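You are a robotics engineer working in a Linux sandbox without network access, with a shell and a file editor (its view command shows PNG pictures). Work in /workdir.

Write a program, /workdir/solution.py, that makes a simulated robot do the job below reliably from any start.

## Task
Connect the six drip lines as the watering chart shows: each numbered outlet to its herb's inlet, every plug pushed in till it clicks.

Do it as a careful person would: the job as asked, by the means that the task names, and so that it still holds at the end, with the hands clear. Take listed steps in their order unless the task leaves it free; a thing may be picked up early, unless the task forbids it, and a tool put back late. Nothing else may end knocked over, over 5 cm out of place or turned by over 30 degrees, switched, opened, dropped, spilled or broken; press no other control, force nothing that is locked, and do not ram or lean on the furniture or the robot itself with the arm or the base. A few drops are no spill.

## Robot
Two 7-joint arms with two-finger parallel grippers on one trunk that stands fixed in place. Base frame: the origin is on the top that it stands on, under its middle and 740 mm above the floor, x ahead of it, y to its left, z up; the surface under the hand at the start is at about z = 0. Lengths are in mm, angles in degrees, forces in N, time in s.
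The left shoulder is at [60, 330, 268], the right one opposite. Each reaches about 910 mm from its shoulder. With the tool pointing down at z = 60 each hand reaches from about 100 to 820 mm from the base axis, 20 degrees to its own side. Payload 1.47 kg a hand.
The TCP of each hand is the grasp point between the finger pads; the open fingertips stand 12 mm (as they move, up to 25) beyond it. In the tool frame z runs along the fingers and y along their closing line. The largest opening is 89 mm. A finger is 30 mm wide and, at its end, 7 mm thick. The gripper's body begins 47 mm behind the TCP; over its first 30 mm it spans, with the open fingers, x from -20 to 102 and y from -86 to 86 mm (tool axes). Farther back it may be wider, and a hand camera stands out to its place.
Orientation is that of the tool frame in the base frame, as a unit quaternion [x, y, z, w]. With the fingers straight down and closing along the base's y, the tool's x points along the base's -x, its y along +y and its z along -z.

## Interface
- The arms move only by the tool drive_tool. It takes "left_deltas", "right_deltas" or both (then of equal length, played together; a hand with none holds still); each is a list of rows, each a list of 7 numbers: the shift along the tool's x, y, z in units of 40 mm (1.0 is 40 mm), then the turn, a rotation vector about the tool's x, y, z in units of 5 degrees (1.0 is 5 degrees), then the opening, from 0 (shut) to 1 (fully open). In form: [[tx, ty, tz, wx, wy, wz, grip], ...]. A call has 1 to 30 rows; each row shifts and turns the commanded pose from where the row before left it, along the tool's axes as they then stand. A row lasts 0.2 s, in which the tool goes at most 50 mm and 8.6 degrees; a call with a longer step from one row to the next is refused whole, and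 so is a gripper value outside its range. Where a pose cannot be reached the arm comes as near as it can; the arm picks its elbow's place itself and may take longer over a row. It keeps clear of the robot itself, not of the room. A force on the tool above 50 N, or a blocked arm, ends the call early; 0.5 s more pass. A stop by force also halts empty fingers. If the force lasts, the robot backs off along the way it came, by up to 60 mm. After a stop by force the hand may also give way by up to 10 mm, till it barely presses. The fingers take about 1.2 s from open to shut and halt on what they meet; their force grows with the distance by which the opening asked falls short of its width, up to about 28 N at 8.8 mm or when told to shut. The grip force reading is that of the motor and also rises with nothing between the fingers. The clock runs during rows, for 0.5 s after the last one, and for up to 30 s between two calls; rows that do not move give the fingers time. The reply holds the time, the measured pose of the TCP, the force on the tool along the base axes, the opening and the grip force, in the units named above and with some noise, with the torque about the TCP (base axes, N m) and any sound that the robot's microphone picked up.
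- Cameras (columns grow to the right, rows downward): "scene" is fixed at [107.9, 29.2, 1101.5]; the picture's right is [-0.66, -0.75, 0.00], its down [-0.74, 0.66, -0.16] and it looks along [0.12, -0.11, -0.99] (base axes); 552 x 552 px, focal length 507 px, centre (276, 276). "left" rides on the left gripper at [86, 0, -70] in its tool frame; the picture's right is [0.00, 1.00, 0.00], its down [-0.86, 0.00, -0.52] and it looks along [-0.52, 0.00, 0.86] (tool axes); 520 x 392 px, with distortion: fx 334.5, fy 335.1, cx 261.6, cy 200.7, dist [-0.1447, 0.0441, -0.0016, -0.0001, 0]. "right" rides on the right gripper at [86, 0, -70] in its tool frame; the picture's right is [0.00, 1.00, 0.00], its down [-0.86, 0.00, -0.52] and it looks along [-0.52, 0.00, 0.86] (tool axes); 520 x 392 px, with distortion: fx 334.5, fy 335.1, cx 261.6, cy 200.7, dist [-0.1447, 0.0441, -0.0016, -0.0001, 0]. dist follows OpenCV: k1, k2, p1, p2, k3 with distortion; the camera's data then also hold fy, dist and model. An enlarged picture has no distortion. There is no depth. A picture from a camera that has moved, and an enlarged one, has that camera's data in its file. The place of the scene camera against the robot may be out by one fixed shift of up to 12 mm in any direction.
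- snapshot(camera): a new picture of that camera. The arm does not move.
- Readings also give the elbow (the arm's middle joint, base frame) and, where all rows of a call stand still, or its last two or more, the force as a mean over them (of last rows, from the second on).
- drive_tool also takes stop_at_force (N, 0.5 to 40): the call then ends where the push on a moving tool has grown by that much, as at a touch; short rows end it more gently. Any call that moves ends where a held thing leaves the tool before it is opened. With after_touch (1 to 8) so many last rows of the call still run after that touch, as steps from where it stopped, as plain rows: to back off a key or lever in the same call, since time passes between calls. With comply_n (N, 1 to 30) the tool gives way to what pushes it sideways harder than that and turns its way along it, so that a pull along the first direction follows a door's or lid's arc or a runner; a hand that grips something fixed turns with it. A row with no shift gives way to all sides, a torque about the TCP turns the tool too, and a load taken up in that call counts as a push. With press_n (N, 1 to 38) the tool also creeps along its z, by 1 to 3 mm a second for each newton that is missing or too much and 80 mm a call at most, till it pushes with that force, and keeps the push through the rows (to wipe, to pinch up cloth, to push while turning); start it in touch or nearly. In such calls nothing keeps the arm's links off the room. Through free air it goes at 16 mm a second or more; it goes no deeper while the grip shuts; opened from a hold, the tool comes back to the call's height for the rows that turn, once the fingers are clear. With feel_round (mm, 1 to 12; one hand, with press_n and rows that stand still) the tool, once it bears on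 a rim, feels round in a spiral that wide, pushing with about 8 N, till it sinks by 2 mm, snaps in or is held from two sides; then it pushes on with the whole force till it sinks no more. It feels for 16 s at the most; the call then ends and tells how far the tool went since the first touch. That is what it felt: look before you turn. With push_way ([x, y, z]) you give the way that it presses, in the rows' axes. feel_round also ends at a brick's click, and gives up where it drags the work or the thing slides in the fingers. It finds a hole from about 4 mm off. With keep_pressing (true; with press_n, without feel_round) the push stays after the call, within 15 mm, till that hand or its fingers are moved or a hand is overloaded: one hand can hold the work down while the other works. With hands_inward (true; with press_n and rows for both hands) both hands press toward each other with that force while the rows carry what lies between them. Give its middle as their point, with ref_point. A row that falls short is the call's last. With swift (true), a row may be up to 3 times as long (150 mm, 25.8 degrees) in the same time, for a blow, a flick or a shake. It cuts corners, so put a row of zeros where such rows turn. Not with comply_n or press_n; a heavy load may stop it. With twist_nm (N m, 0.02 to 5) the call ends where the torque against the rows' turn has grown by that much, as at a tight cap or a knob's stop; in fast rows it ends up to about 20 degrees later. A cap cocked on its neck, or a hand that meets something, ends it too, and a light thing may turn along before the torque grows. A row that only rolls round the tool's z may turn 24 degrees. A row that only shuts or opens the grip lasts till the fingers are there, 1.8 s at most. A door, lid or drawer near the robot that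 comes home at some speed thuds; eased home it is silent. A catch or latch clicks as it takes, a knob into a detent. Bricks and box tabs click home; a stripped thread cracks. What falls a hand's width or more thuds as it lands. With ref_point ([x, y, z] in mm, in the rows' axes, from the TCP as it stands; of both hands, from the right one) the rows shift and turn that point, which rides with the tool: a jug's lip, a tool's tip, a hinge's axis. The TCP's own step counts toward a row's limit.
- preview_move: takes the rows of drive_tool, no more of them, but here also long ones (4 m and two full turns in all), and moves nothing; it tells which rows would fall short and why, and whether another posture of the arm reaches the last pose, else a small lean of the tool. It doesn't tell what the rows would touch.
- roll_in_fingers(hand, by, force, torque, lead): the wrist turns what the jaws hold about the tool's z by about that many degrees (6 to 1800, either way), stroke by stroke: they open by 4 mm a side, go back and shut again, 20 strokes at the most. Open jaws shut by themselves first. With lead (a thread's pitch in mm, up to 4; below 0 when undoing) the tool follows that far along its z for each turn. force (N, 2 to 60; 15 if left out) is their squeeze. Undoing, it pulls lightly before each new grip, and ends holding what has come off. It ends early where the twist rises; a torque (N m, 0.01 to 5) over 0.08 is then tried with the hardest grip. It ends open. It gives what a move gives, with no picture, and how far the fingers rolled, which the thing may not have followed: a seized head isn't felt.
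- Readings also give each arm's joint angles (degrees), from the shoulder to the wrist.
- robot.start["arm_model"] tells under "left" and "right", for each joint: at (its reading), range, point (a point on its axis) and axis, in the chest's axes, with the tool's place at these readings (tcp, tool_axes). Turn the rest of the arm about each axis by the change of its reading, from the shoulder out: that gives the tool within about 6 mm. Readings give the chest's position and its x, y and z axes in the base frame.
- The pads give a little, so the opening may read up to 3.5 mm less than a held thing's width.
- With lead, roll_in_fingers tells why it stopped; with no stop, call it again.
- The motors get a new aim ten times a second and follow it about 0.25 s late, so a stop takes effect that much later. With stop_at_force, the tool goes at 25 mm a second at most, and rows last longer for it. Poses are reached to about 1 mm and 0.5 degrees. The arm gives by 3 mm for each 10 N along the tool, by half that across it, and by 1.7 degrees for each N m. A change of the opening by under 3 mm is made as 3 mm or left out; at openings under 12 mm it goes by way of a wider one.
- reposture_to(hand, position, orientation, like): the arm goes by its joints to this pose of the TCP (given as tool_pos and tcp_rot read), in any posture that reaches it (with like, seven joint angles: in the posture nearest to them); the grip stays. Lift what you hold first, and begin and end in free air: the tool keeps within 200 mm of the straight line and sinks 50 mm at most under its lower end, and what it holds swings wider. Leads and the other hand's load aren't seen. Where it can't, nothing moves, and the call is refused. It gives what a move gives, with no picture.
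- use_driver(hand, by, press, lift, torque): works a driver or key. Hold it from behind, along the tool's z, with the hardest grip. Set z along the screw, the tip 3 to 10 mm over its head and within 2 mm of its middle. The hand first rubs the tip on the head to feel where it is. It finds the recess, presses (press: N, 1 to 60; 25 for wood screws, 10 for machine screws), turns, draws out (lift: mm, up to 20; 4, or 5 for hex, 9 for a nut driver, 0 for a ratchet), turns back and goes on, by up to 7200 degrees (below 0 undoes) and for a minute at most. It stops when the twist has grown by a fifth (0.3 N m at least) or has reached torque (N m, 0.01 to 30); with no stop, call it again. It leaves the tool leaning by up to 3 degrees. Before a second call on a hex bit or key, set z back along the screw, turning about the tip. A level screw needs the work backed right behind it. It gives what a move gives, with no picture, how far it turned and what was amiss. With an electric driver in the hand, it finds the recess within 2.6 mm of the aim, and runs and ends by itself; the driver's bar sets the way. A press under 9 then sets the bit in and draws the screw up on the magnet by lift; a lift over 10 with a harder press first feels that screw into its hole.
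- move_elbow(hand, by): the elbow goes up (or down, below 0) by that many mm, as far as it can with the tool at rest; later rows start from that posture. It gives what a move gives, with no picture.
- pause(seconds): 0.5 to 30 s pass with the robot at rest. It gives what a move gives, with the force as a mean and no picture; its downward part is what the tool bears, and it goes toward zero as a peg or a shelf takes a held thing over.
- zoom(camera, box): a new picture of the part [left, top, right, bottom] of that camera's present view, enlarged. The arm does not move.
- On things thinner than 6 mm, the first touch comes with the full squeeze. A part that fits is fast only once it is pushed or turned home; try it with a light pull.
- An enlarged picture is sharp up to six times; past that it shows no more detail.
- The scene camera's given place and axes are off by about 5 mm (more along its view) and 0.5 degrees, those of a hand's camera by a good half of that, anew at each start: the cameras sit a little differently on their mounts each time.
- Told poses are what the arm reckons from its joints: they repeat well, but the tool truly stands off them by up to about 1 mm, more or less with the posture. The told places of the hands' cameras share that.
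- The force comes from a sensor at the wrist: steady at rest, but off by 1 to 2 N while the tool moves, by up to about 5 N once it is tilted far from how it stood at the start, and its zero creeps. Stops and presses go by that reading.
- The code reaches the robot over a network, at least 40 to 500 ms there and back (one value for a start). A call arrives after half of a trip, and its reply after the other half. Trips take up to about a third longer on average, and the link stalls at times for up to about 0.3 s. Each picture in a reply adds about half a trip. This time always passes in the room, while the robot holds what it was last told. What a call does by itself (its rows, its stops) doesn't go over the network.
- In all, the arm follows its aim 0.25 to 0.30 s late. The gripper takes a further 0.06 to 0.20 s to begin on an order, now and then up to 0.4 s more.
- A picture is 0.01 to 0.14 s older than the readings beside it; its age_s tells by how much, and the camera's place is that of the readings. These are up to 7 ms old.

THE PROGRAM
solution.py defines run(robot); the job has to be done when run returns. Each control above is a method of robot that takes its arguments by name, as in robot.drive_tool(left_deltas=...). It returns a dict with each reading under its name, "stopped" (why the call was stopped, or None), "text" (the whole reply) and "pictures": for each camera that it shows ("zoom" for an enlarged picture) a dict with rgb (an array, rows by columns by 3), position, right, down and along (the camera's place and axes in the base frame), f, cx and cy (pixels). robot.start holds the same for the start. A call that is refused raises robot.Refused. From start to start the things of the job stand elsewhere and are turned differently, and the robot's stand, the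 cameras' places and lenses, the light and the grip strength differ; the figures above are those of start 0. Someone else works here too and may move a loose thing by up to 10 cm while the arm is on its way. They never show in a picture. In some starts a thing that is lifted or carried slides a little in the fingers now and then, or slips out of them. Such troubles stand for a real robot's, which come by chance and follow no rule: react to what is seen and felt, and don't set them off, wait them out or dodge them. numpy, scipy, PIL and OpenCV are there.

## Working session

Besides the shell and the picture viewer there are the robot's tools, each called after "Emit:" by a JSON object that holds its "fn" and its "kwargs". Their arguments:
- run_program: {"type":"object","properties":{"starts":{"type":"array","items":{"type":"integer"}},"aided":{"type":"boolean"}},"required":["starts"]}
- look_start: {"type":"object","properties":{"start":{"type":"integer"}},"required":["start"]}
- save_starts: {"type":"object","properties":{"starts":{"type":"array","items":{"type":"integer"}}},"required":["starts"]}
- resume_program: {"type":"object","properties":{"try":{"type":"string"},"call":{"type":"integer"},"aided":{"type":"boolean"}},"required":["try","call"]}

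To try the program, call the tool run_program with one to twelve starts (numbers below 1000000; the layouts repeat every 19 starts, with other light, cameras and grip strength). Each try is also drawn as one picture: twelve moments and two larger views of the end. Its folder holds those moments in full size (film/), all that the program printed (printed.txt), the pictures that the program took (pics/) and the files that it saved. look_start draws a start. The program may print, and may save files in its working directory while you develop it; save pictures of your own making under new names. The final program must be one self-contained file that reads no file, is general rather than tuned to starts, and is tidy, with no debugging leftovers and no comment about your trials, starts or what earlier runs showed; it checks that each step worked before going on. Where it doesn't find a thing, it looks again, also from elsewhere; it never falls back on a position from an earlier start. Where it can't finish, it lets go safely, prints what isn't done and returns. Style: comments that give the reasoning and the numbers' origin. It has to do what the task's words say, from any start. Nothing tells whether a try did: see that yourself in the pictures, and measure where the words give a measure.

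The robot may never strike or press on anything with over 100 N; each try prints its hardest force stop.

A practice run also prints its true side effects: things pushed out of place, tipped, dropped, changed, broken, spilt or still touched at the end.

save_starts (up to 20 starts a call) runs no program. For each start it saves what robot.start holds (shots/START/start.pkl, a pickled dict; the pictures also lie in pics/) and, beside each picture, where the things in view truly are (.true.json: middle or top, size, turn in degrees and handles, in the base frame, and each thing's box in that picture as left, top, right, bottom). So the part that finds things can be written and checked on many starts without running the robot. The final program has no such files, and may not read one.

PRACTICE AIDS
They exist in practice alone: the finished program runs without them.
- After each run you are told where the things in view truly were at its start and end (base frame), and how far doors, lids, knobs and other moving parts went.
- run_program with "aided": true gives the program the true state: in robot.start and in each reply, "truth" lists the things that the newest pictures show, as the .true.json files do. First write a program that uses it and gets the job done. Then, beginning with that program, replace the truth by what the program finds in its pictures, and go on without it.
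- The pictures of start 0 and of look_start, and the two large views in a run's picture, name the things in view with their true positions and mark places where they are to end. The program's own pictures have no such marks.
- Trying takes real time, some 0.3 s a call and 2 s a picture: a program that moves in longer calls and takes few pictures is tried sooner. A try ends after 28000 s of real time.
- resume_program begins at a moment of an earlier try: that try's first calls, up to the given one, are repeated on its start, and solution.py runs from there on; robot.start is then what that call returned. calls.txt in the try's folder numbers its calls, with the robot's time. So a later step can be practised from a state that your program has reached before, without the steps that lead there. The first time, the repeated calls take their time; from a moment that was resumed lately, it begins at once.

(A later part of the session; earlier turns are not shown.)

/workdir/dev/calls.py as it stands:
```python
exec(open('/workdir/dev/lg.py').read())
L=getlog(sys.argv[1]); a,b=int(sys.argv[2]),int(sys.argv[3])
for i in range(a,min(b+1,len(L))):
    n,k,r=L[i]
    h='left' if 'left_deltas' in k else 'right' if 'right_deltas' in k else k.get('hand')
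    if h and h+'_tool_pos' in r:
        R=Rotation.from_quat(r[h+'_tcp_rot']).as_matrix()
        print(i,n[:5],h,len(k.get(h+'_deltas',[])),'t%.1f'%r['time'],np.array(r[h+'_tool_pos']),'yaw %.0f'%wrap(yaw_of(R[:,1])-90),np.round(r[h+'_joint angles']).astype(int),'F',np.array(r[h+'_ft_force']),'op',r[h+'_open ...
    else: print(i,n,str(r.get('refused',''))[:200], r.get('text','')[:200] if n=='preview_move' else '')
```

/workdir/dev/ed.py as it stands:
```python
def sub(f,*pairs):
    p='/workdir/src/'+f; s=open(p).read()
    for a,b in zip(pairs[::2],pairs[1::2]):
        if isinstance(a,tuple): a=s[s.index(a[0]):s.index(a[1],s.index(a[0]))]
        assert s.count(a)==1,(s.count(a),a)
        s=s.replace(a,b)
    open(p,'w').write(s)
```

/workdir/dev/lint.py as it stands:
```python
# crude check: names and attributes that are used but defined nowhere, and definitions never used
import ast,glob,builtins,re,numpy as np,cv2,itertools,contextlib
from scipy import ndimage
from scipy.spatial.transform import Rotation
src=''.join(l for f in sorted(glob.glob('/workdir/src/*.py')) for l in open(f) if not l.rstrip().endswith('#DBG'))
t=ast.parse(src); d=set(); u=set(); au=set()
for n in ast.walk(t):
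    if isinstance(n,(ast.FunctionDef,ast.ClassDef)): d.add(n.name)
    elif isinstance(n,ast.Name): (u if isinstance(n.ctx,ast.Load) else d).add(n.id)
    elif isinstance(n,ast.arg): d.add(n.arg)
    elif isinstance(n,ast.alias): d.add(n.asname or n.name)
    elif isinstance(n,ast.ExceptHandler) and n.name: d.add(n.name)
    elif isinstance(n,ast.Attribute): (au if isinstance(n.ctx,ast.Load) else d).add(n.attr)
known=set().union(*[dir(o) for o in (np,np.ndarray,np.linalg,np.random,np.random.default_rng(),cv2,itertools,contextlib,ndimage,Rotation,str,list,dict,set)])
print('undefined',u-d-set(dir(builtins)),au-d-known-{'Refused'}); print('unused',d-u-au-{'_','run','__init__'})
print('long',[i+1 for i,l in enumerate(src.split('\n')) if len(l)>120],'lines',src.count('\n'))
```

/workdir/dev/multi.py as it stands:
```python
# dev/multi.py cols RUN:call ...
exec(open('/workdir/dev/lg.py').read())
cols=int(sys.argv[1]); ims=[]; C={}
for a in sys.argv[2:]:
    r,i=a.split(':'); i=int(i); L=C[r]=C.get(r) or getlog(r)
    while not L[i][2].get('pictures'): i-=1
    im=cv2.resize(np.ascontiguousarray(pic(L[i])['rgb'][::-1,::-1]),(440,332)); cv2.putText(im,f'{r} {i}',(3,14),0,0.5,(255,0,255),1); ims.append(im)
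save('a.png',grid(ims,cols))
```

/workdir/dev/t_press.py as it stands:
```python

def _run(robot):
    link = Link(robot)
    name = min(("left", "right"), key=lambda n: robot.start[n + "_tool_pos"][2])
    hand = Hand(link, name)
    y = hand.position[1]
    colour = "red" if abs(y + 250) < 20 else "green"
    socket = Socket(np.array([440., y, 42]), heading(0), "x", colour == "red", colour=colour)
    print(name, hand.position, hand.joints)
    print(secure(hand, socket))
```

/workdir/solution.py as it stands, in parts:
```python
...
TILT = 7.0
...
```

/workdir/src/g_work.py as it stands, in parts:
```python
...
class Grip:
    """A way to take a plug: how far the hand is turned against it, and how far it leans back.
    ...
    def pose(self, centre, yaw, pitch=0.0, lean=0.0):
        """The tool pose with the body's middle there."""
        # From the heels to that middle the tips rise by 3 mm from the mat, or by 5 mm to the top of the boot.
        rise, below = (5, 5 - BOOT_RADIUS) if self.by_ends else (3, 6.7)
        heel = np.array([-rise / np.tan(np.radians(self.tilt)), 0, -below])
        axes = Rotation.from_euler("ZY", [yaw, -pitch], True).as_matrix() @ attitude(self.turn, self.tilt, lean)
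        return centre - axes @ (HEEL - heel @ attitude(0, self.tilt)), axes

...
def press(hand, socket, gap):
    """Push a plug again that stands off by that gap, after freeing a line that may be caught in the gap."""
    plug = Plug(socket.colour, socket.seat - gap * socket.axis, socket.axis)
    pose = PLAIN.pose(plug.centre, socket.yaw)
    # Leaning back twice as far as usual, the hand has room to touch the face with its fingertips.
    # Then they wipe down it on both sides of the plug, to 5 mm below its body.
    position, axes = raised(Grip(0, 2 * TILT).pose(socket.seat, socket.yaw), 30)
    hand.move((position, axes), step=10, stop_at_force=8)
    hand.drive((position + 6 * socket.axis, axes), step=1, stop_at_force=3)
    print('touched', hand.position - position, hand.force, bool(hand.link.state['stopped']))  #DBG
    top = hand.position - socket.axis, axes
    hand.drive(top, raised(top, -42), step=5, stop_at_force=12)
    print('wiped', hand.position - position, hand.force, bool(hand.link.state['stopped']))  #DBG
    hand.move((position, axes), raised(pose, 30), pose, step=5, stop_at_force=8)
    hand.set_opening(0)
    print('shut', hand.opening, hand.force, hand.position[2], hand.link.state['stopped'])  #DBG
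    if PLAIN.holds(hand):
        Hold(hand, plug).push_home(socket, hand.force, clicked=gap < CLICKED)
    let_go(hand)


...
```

```bash
cd /workdir && cut -c1-220 runs/028_start100/printed.txt | grep -v "^ *$" | tail -30; python3 dev/calls.py 028_start100 1 8; python3 dev/multi.py 2 028_start100:1 028_start100:2
```

```text
    try: _run(r)
         ~~~~^^^
  File "solution.py", line 1710, in _run
    print(secure(hand, socket))
          ~~~~~~^^^^^^^^^^^^^^
  File "solution.py", line 1247, in secure
    press(hand, socket, gap)
    ~~~~~^^^^^^^^^^^^^^^^^^^
  File "solution.py", line 1234, in press
    hand.move((position, axes), raised(pose, 30), pose, step=5, stop_at_force=8)
    ~~~~~~~~~^^^^^^^^^^^^^^^^^^^^^^^^^^^^^^^^^^^^^^^^^^^^^^^^^^^^^^^^^^^^^^^^^^^
  File "solution.py", line 300, in move
    raise Setback(self.link.state["stopped"] or f"the {self.name} arm fell short")
<run_path>.Setback: stopped in row 18 (left hand): the force on the tool changed by as much as was asked; the commanded pose now lies on the row's line, as far along as the tool got
[6] Traceback (most recent call last):
  File "solution.py", line 1689, in run
    try: _run(r)
         ~~~~^^^
  File "solution.py", line 1710, in _run
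    print(secure(hand, socket))
          ~~~~~~^^^^^^^^^^^^^^
  File "solution.py", line 1247, in secure
    press(hand, socket, gap)
    ~~~~~^^^^^^^^^^^^^^^^^^^
  File "solution.py", line 1234, in press
    hand.move((position, axes), raised(pose, 30), pose, step=5, stop_at_force=8)
    ~~~~~~~~~^^^^^^^^^^^^^^^^^^^^^^^^^^^^^^^^^^^^^^^^^^^^^^^^^^^^^^^^^^^^^^^^^^^
  File "solution.py", line 300, in move
    raise Setback(self.link.state["stopped"] or f"the {self.name} arm fell short")
<run_path>.Setback: stopped in row 18 (left hand): the force on the tool changed by as much as was asked; the commanded pose now lies on the row's line, as far along as the tool got
1 snapshot  
2 zoom  
3 drive left 3 t949.8 [ 420.6 -246.    93.9] yaw -0 [  47   47   21   76  -33   57 -102] F [-3.3 -0.3  2.3] op 21.3  
4 drive left 9 t951.3 [ 420.5 -246.1   93.7] yaw 0 [  47   47   21   76  -33   57 -102] F [-0.7  0.3  0.8] op 21.3  stopped in row 4 (left hand): the force on the tool changed by as much as was asked; the commanded pose now li
5 drive left 10 t954.2 [ 419.6 -246.7   52.6] yaw -0 [ 48  50  19  77 -35  52 -99] F [-1.4 -0.7  3.3] op 21.3  
6 drive left 18 t959.2 [ 411.3 -244.2   68.9] yaw 0 [  44   50   24   74  -28   58 -105] F [-0.2 -0.3  2.9] op 21.3  stopped in row 18 (left hand): the force on the tool changed by as much as was asked; the commanded pose now l
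```

View /workdir/pics/a.png

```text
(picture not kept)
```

View /workdir/runs/028_start100/film.png

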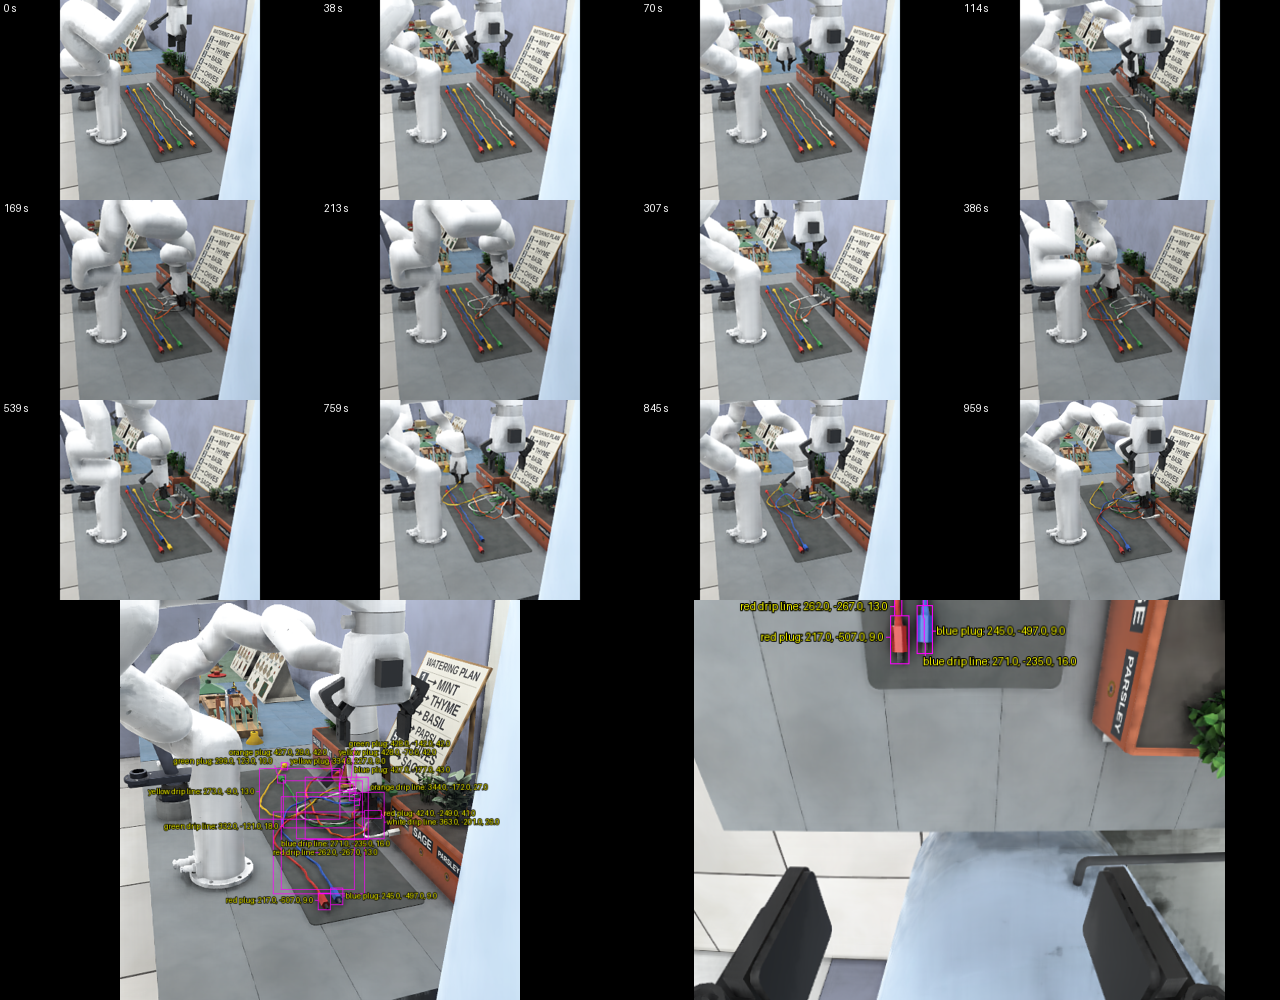

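```bash
cd /workdir && grep -E "seated|touched|wiped" runs/028_start100/printed.txt; cat > /tmp/e.py <<'E'
exec(open('/workdir/dev/ed.py').read())
sub('g_work.py','Grip(0, 2 * TILT).pose(socket.seat, socket.yaw), 30)','Grip(0, 2 * TILT).pose(socket.seat - 6 * socket.axis, socket.yaw), 30)',
'position + 6 * socket.axis, axes), step=1,','position + 10 * socket.axis, axes), step=1,')
E
python3 /tmp/e.py; sed -i 's/    y = hand.position\[1\]/    y = -250 if abs(hand.position[1] + 250) < 20 else -349.5/' dev/t_press.py; cat src/*.py dev/rec.py dev/t_press.py > solution.py
```

```text
[2] seated? x red [-7.5 -1.5  0.9] clarity 3.35 gap 6.8 3.5 edge 2.7
[4] touched [-2.4 -1.7  0.7] [-0.7  0.3  0.8] True
[5] wiped [ -3.3  -2.3 -40.4] [-1.4 -0.7  3.3] False
```

Emit:
{"fn": "resume_program", "kwargs": {"try": "027_start100", "call": 497, "aided": true}}

```text
start 100: the program ran to its end; ended at 980 s after 22 calls; force stops 0; side effects: none; picture: runs/029_start100/film.png
truly, at the start (base frame, mm): red drip line middle [217.0, -195.0, 5.0]; red plug middle [217.0, 112.0, 9.0], turned -110.0 degrees; red plug middle [217.0, -502.0, 9.0], turned -45.0 degrees; blue drip line middle [240.0, -123.0, 5.0]; blue plug middle [238.0, 184.0, 9.0], turned -125.0 degrees; blue plug middle [243.0, -430.0, 9.0], turned -108.0 degrees; yellow drip line middle [256.0, -190.0, 5.0]; yellow plug middle [260.0, 117.0, 9.0], turned -38.0 degrees; yellow plug middle [252.0, -497.0, 9.0], turned -112.0 degrees; green drip line middle [298.0, -182.0, 5.0]; green plug middle [301.0, 125.0, 9.0], turned -81.0 degrees; green plug middle [294.0, -489.0, 9.0], turned -74.0 degrees; orange drip line middle [338.0, -194.0, 5.0]; orange plug middle [341.0, 113.0, 9.0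], turned 63.0 degrees; orange plug middle [343.0, -501.0, 9.0], turned 94.0 degrees; white drip line middle [363.0, -126.0, 5.0]
truly, at the end (base frame, mm): red drip line middle [263.0, -268.0, 14.0]; red plug middle [428.0, -250.0, 42.0], turned -90.0 degrees; red plug middle [217.0, -507.0, 9.0], turned -2.0 degrees; blue drip line middle [271.0, -235.0, 16.0]; blue plug middle [427.0, -177.0, 43.0], turned 173.0 degrees; blue plug middle [245.0, -497.0, 9.0], turned -179.0 degrees; yellow drip line middle [273.0, -9.0, 13.0]; yellow plug middle [334.0, 227.0, 9.0], turned -43.0 degrees; yellow plug middle [428.0, -70.0, 42.0], turned 93.0 degrees; green drip line middle [333.0, -121.0, 18.0]; green plug middle [300.0, 124.0, 10.0], turned -177.0 degrees; green plug middle [428.0, -142.0, 42.0], turned 95.0 degrees; orange drip line middle [345.0, -172.0, 27.0]; orange plug middle [427.0, 29.0, 42.0], turned -87.0 degrees; orange plug middle [427.0, -214.0, 41.0], turned 165.0 degrees; white drip line middle [364.0, -201.0, 26.0]
```

```bash
cd /workdir && cut -c1-160 runs/029_start100/printed.txt | grep -v "^ *$" | tail -30; python3 dev/multi.py 2 029_start100:2 029_start100:22; cat runs/027_start107/printed.txt; grep -v "drive_tool$\|zoom$\|snapshot$\|preview_move$\|reposture_to$" runs/027_start107/calls.txt | head
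```

```text
[1] left [ 414.7 -244.4  114.6] [  45.6   45.7   23.1   73.9  -29.    60.9 -104.8]
[2] seated? x red [-7.5  3.5  0.8] clarity 2.91 gap 6.9 3.7 edge 2.0
[4] touched [ 3.7 -0.7 -0.4] [-1.3  0.1  0.3] True
[5] wiped [  1.9  -0.7 -41.3] [-0.4 -0.4  2.3] False
[7] shut 14.8 [-0.6  1.8  2.7] 61.7 None
[7]    push 8.3 [0. 0. 0.] [-0.2 -0.   0. ] [8.3 1.  0. ]
[8]    push 8.3 [-3.3  1.9  1.6] [-0.   0.2 -0.1] [ 8.3  0.8 -0. ]
[9]    push 8.4 [-5.2  1.1  1.2] [-0.   0.2 -0. ] [ 8.4  0.7 -0.5]
[10]    push 8.6 [-9.3  4.7  2.6] [-0.3  0.3  0. ] [ 8.6  0.5 -0.9]
[11]    push 8.6 [-11.4   3.4   1.5] [0.  0.3 0.2] [ 8.6  0.6 -1.1]
[12]    push 9.2 [-13.    2.    0.5] [ 0.2 -0.1  0.1] [ 9.2  0.5 -1.1]
[13]    push 10.6 [-14.2   1.6   0.4] [ 0.2  0.2 -0. ] [10.6  0.7 -1.2]
[14]    push 12.0 [-15.3   2.1   0.6] [ 0.1  0.2 -0. ] [12.   0.7 -1.2]
[15]    push 12.0 [-17.8   2.8   1.4] [-0.2  0.2  0. ] [12.   0.7 -1.2]
[16]    push 12.0 [-21.5   3.5   2.4] [0.  0.3 0.1] [12.   0.6 -1.3]
[22] seated? x red [-6.4  3.6  3.1] clarity 3.47 gap 3.1 0.0 edge 2.4
[22] True
Trying again: there is no free place on the mat.
Trying again: the right arm cannot take the yellow plug where it has to go.
Trying again: the fingers missed the green plug.
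Trying again: the green plug does not show clearly.
Trying again: the fingers find no room at the orange plug.
Trying again: stopped in row 3 (right hand): the force on the tool changed by as much as was asked; the commanded pose now lies on the row's line, as far along as the tool got.
Trying again: the green plug does not show clearly.
All six lines are connected as the chart shows.
```

View /workdir/pics/a.png

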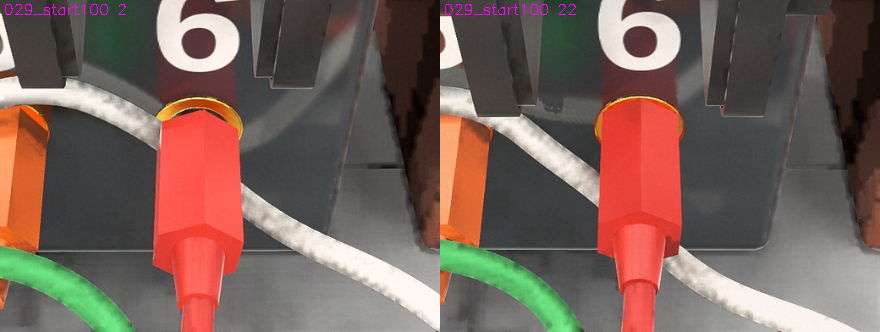

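```bash
cd /workdir && ls src dev && wc -l src/*.py && cat dev/build.sh dev/final.sh
```

```text
dev:
base0.py
build.sh
calls.py
clicks.py
detall.py
detcmp.py
ed.py
ex1.py
ex2.py
ex3.py
ex4.py
ex5.py
ex6.py
ex7.py
ex8.py
final.sh
inhand.py
joints.py
kin.py
lastplans.py
lg.py
lint.py
mont.py
multi.py
near.py
old_motion.py
opts.py
pics.py
plans.py
pushes.py
rec.py
replay.py
seatdata.py
seats.py
states.py
stats.py
t_grip.py
t_press.py
t_shift.py
t_spread.py
u.py
whatif.py

src:
a_head.py
b_geom.py
c_motion.py
d_fit.py
e_rig.py
f_plug.py
g_work.py
h_job.py
   86 src/a_head.py
  100 src/b_geom.py
  238 src/c_motion.py
   58 src/d_fit.py
  201 src/e_rig.py
  240 src/f_plug.py
  328 src/g_work.py
  412 src/h_job.py
 1663 total
cd /workdir && cat src/*.py dev/rec.py > solution.py && python3 dev/lint.py
cd /workdir && cat src/*.py | grep -v '#DBG$' > solution.py && python3 -c "
import ast,re
s=open('/workdir/solution.py').read(); ast.parse(s)
print(len(s.split('\n')),'lines; longest',max(map(len,s.split('\n'))), 'prints',len(re.findall(r'print\(',s)), re.findall(r'DBG|TRUE|PLANS|MAXFAIL|truth|open\(',s))"
```

```bash
cd /workdir && cat src/g_work.py
```

```text
# ----------------------------------------------------------- handling one plug

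@dataclass(frozen=True)
class Grip:
    """A way to take a plug: how far the hand is turned against it, and how far it leans back.

    Only the plain one serves to plug in. The others get a plug away from a box, an arm's foot
    or a neighbour. Turned by a quarter, the fingers stand on the boot and the nose and take
    the body by its ends, so that they need no free ground at all.
    """
    turn: int = 0
    tilt: float = TILT

    @property
    def by_ends(self):
        return self.turn % 180 != 0

    @property
    def widths(self):
        """The least and the most that the body measures between the fingers."""
        return (2 * BODY_HALF, 2 * BODY_HALF) if self.by_ends else (14.0, 2 * BODY_RADIUS)

    def holds(self, hand):
        return self.widths[0] - 1.5 < hand.opening < self.widths[1] + 1.5

    def pose(self, centre, yaw, pitch=0.0, lean=0.0):
        """The tool pose with the body's middle there."""
        # From the heels to that middle the tips rise by 3 mm from the mat, or by 5 mm to the top of the boot.
        rise, below = (5, 5 - BOOT_RADIUS) if self.by_ends else (3, 6.7)
        heel = np.array([-rise / np.tan(np.radians(self.tilt)), 0, -below])
        axes = Rotation.from_euler("ZY", [yaw, -pitch], True).as_matrix() @ attitude(self.turn, self.tilt, lean)
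        return centre - axes @ (HEEL - heel @ attitude(0, self.tilt)), axes

    def soles(self, plug):
        """Points all over the ends of the open fingers as they stand at a plug."""
        position, axes = self.pose(plug.centre, plug.yaw)
        aside = np.outer([1, -1], (self.widths[1] + PLAY) / 2 + np.arange(1, 7)).ravel()
        return position + np.array(list(itertools.product(range(-14, 15, 2), aside, [FINGER_REACH]))) @ axes.T


PLAIN = Grip()
GRIPS = [*(Grip(turn, tilt) for turn in (0, 180) for tilt in (TILT, 16, 25)),
         *(Grip(turn, tilt) for turn in (90, -90) for tilt in (12, 25)),
         # A little askew, the hand can stand square to a box; the closing fingers turn the plug.
         *(Grip(turn, 12) for turn in (80, 100, -80, -100))]


def is_clear(pose, face, plants=23):
    """Whether the hand keeps off the sockets' face, the plugs in it, and the plants so much farther back."""
    x, _, z = (pose[0] + HAND_CORNERS @ pose[1].T - face).T
    # The boxes end 70 mm above the sockets. Only the fingertips fit between seated plugs.
    return bool((x < np.select([z > 70, (z < 20) & (HAND_CORNERS[:, 2] < 0)], [plants, -45], -1)).all())


def has_room(pose, socket):
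    """Whether the hand is clear before that socket. No plants grow on the outlets' box."""
    return is_clear(pose, socket.centre, 50) if socket.is_outlet else is_clear(pose, socket.centre)


def raised(pose, by):
    return pose[0] + by * UP, pose[1]


def look_pose(hand, point, yaw):
    """The camera nearly above a point and clear of the fingers, so that the ground on both sides shows."""
    return hand.pose_for_eye(point - 60 * heading(yaw) + 170 * UP, attitude(yaw, 3))


def examine(hand, plug, overview, front):
    """Find a plug again from close by, as it may lie up on other lines or have been moved: (plug, view)."""
    view = hand.zoom(plug.centre, 60)
    found = []
    for z in LYING + np.arange(0, 50, 10):
        expected = overview.onto(plug.centre, z)
        for seen in Plan([view], expected - 70, expected + 70, z, front).plugs(plug.colour):
            off = np.linalg.norm(seen.centre - expected)
            if off < 30:
                found.append((seen.clarity - off / 200 - z / 400, seen))
    if not found:
        raise Setback(f"the {plug.colour} plug is not where it was seen")
    return fit_plug([view], max(found, key=lambda entry: entry[0])[1], [2, 2, 3, 5, 6, 12]), view


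def reach_down(hand, pose):
    """Set the open fingers firmly down at a pose. False if they first had to roll a line out of their way."""
    hand.move(raised(pose, 18), step=10, stop_at_force=8)
    # The moving arm's own sway can pass for a touch, so an early stop gets a second go.
    for _ in range(2):
        hand.drive(raised(pose, -3), step=2.5, stop_at_force=4)
        print('   down', hand.position - pose[0], hand.force, bool(hand.link.state['stopped']))  #DBG
        early = hand.position[2] - pose[0][2]
        if early < 2.5:
            break
    if early > 12:
        raise Setback("the fingers came down on a plug")
    # About 6 N, or a plug that rolls as it is squeezed would lift the hand off itself.
    hand.shift(-2 * UP)
    if early >= 2.5:
        opening = hand.asked
        hand.set_opening(opening + 28)
        hand.shift(20 * UP)
        hand.asked = opening
    return early < 2.5


def pick(hand, grip, plug, views, onward):
    """Take a plug by its body, to go on through those poses. Gives the plug as it was last seen."""
    # Close to an arm's foot the hand has to lean away from it.
    for lean in np.sign(heading(plug.yaw + grip.turn)[1]) * np.array([0, 3, 6]):
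        pose = grip.pose(plug.centre, plug.yaw, 0, lean)
        if hand.reaches(pose, raised(pose, CARRY), *onward):
            break
    else:
        raise Setback(f"the {hand.name} arm cannot take the {plug.colour} plug where it has to go")
    for _ in range(1 if grip.by_ends else 3):
        # A second, lower view gives the height: the plug may be lying on another line.
        hand.move(raised(pose, 32), stop_at_force=8)
        plug = fit_plug([*views, hand.zoom(plug.centre, 28)], plug, [2, 2, 3 if views else 0.7, 3, 5, 12])
        print('pick', plug.centre, 'yaw %.1f pitch %.1f roll %.1f clarity %.2f lean %d' % (plug.yaw, plug.pitch, plug.roll, plug.clarity, lean), hand.joints, TRUE(hand, plug))  #DBG
        if plug.clarity < 1.95:
            raise Setback(f"the {plug.colour} plug does not show clearly")
        pose = grip.pose(plug.centre, plug.yaw, np.clip(plug.pitch, -20 if grip == PLAIN else -8, 8), lean)
        if reach_down(hand, pose):
            break
        views = []                 # the plug may have been stirred since
    else:
        raise Setback(f"the fingers find no room at the {plug.colour} plug")
    hand.set_opening(0)
    print('shut', hand.opening, hand.force, hand.position[2], hand.link.state['stopped'])  #DBG
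    if not grip.holds(hand):
        raise Setback(f"the fingers missed the {plug.colour} plug")
    return plug


def lay_down(hand, pose, height):
    """Put a plug down with the tool at that pose, or on the way there if its line holds it back."""
    here, axes = hand.pose
    # The hand rises at a slant, to get out from under what may hang above the plug.
    aloft = at_height(here + 0.3 * (pose[0] - here), max(here[2], pose[0][2] + height)), axes
    hand.drive(raised(hand.pose, 5), aloft, *hand.sweep(aloft, raised(pose, height)), step=10, stop_at_force=5)
    hand.drive((at_height(hand.position, pose[0][2]), hand.axes), step=4, stop_at_force=4)
    print('laid', hand.position - pose[0], hand.opening)  #DBG
    let_go(hand)


def let_go(hand):
    """Open just enough to pass the neighbours, and rise clear."""
    hand.set_opening(max(hand.opening, 2 * BODY_RADIUS) + PLAY if hand.asked < 10 else hand.asked)
    hand.shift(-50 * hand.axes[:, 2], step=15)


class Hold:
    """A plug in the plain grip."""

    def __init__(self, hand, plug):
        self.hand, self.pose, self.width = hand, hand.pose, hand.opening
        position, axes = self.pose
        # Closing, the pads centre the plug and turn it along themselves.
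        flatten = np.eye(3) - np.outer(axes[:, 1], axes[:, 1])
        self.seen = replace(plug, centre=position + flatten @ (plug.centre - position),
                            axis=unit(flatten @ plug.axis))

    @property
    def plug(self):
        return self.seen.carried(self.pose, self.hand.pose)

    def check(self):
        if not PLAIN.holds(self.hand):
            raise Setback(f"the {self.seen.colour} plug has slipped out of the fingers")

    def facing(self, socket, depth):
        """The tool pose with the plug level and its nose so deep in a socket (below 0: before it)."""
        position, axes = self.pose
        along, tip = self.seen.axis @ axes, (self.seen.tip - position) @ axes
        yaw, tilt = socket.yaw - np.degrees(np.arcsin(along[1])), np.degrees(np.arctan2(along[2], -along[0]))
        # If need be, the hand leans back a little more; the plug then swivels in the pads as it goes in.
        for extra in range(0, 11, 2):
            wanted = attitude(yaw, tilt + extra)
            if has_room((socket.centre + NOSE * socket.axis - wanted @ tip, wanted), socket):
                break
        return socket.centre + depth * socket.axis - wanted @ tip, wanted

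    def before(self, socket):
        """The pose at carrying height from which a socket is approached."""
        return raised(self.facing(socket, NOSE - STAGING), CARRY - socket.centre[2])

    def carry(self, *poses, **options):
        self.hand.move(*poses, step=20, turn=6, **options)
        self.check()

    def measure(self, view):
        """See how the plug lies in the fingers by now. Gives how far its tip is from where it was thought."""
        before = self.plug
        # The opening tells the roll but for its sign; the pads give by 0.25 mm.
        roll = np.degrees(np.arccos(np.clip((self.hand.opening + 0.25) / (2 * BODY_RADIUS), 0.866, 1)))
        guess = replace(before, roll=30.0 if roll > 20 else 0.0)
        # One picture leaves the distance open. So the height is taken to be what it was,
        # unless the plug has rolled on a pad, which changes the opening.
        ahead, up = (1, 2) if abs(self.hand.opening - self.width) > 1 else (3, 0.35)
        self.seen = fit_plug([view], guess, [ahead, 0.4, up, 1, 5, 5])
        self.pose, self.width = self.hand.pose, self.hand.opening
        p = self.seen; print('in hand', p.centre - before.centre, 'tip', p.tip - before.tip, 'yaw %.1f pitch %.1f roll %.1f clarity %.2f opening %.1f' % (p.yaw - before.yaw, p.pitch - before.pitch, p.roll, p.clarity, self.hand.opening), TRUE(self.hand, p))  #DBG
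        return np.linalg.norm(self.seen.tip - before.tip)

    def depth(self, socket):
        return float((self.plug.tip - socket.centre) @ socket.axis)

    def ease(self, rest):
        """Give way till the hand feels about that force, so that nothing springs as the fingers open."""
        for _ in range(3):
            load = self.hand.force - rest
            if np.linalg.norm(load) < 5:
                break
            self.hand.shift(load * GIVE, step=5)

    def correct(self, farther):
        """A touch has shown the plug to be so much farther forward: move it along the camera's line of sight."""
        sight = self.seen.tip - self.pose[0] - self.pose[1] @ self.hand.camera.eye
        self.seen = replace(self.seen, centre=self.seen.centre + sight * farther / (sight @ self.seen.axis))
        print('corrected %.1f' % farther)  #DBG

    def push_home(self, socket, rest, clicked=False):
        """Push harder step by step till the plug is home, or bears on something too early. True if it has clicked."""
        hand, axis = self.hand, socket.axis
        axes = self.facing(socket, 0)[1]
        for _ in range(22):
            load, depth = hand.force - rest, self.depth(socket)
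            push = -load @ axis
            print('   push %.1f' % depth, load, turn_between(axes, hand.axes), self.plug.tip - socket.centre)  #DBG
            # The plug may slide back through the fingers, which brings the hand up to the boxes.
            if push > (FIRM_PUSH if clicked else HARDEST_PUSH) or not has_room((hand.position - axis, axes), socket):
                break
            # The click comes before the end of the way, so at least one more step follows it.
            clicked = clicked or "snap" in hand.link.sounds
            if not clicked and push > 10 and depth < CATCH - 2.5:
                self.correct((CATCH if depth > 2.5 else 0) - depth)
                break
            # Under load the arm bends sideways too; steer so that the push stays straight.
            if not hand.drive((hand.position + 2.5 * axis + (load + push * axis) * GIVE, axes), step=2):
                break
        # A light push is left, since a pull of 5 N may undo the plug.
        self.ease(rest - 3 * axis)
        return clicked or "snap" in hand.link.sounds

    def aim(self, socket):
        """Hold the plug just before the socket, and find both in one picture: the camera's errors then cancel."""
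        hand = self.hand
        for _ in range(3):
            # From above, so that a line before the socket is laid down and not pushed into it.
            position, axes = self.facing(socket, -STAND_OFF)
            self.carry((at_height(position, hand.position[2]), axes), (position, axes))
            view = hand.zoom([self.plug.centre - BODY_HALF * socket.axis, socket.centre], 13)
            hole, clarity = fit_ring([view], socket.centre, socket.axis, 0.8)
            print('ring', hole - socket.centre, 'clarity %.2f' % clarity, hand.joints)  #DBG
            if clarity > 1.4 and np.linalg.norm(hole - socket.centre) < 12:
                socket.centre = hole
            if self.measure(view) < 2.5:
                break
        if self.seen.clarity < 1.2 or not has_room(self.facing(socket, NOSE), socket):
            raise Setback(f"the {self.seen.colour} plug sits badly in the fingers")

    def insert(self, socket, by_feel):
        """Push the plug in. True if it clicked; if not, it is drawn back."""
        hand, axis = self.hand, socket.axis
        self.aim(socket)
        rest = hand.force
        hand.link.sounds = hand.link.sounds.replace("snap", "")
        self.carry(self.facing(socket, -6))
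        hand.drive(self.facing(socket, 5), step=2, stop_at_force=10)
        print('entered %.1f' % self.depth(socket), self.plug.tip - socket.centre, hand.force, bool(hand.link.state['stopped']))  #DBG
        if by_feel:
            hand.drive(rest=2, press_n=10, feel_round=4, push_way=(axis @ hand.axes).tolist())
            print('felt %.1f' % self.depth(socket), self.plug.tip - socket.centre, hand.force, hand.link.state['stopped'])  #DBG
        clicked = self.push_home(socket, rest)
        print('clicked', clicked, 'depth %.1f' % self.depth(socket), self.plug.tip - socket.centre, hand.force - rest)  #DBG
        if not clicked:
            hand.shift(-(STAND_OFF + self.depth(socket)) * axis, step=4)
        return clicked


def gap_at(socket, view):
    """How far the body of the socket's plug stands off the face in a picture; infinite if it shows no plug there."""
    plug = fit_plug([view], Plug(socket.colour, socket.seat, socket.axis), [2.5, 1.2, 1.2, 1, 1, 12])
    if plug.clarity < 1.5:
        return np.inf
    # One picture leaves the distance open, but the nose is at the hole's height.
    front = view.onto(plug.centre + BODY_HALF * plug.axis, socket.centre[2])
    # The ring's upper edge tells best where the face is, if it shows above the body.
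    gaps = np.arange(0, NOSE - 2, 0.1)
    centres, arc = front + gaps[:, None, None] * socket.axis, spokes(socket.axis, np.arange(40, 141, 5))
    brass = blur(view.rgb[..., 1] - view.rgb[..., 2], 0.8)
    inner, outer = (sample(brass, view.project(centres + (RING_OUTER + d) * arc)) for d in (-0.5, 0.5))
    edge = np.arcsinh((inner - outer) / 10).mean(1)
    print('seated?', socket.name, socket.colour, plug.centre - socket.seat, 'clarity %.2f' % plug.clarity, 'gap %.1f %.1f edge %.1f' % ((socket.centre - front) @ socket.axis, gaps[edge.argmax()], edge.max()))  #DBG
    return gaps[edge.argmax()] if edge.max() > 1.5 else (socket.centre - front) @ socket.axis


def press(hand, socket, gap):
    """Push a plug again that stands off by that gap, after freeing a line that may be caught in the gap."""
    plug = Plug(socket.colour, socket.seat - gap * socket.axis, socket.axis)
    pose = PLAIN.pose(plug.centre, socket.yaw)
    # Leaning back twice as far as usual, the hand has room to touch the face with its fingertips.
    # Then they wipe down it on both sides of the plug, to 5 mm below its body.
    position, axes = raised(Grip(0, 2 * TILT).pose(socket.seat - 6 * socket.axis, socket.yaw), 30)
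    hand.move((position, axes), step=10, stop_at_force=8)
    hand.drive((position + 10 * socket.axis, axes), step=1, stop_at_force=3)
    print('touched', hand.position - position, hand.force, bool(hand.link.state['stopped']))  #DBG
    top = hand.position - socket.axis, axes
    hand.drive(top, raised(top, -42), step=5, stop_at_force=12)
    print('wiped', hand.position - position, hand.force, bool(hand.link.state['stopped']))  #DBG
    hand.move((position, axes), raised(pose, 30), pose, step=5, stop_at_force=8)
    hand.set_opening(0)
    print('shut', hand.opening, hand.force, hand.position[2], hand.link.state['stopped'])  #DBG
    if PLAIN.holds(hand):
        Hold(hand, plug).push_home(socket, hand.force, clicked=gap < CLICKED)
    let_go(hand)


def secure(hand, socket):
    """See from close above that the socket's plug sits flush, or make it so. False if it is not in."""
    gap = gap_at(socket, hand.zoom(socket.seat, 30))
    while FLUSH < gap < np.inf and socket.pressed < 2:
        socket.pressed += 1
        press(hand, socket, gap)
        gap = gap_at(socket, hand.zoom(socket.seat, 30))
    return gap < CLICKED
```

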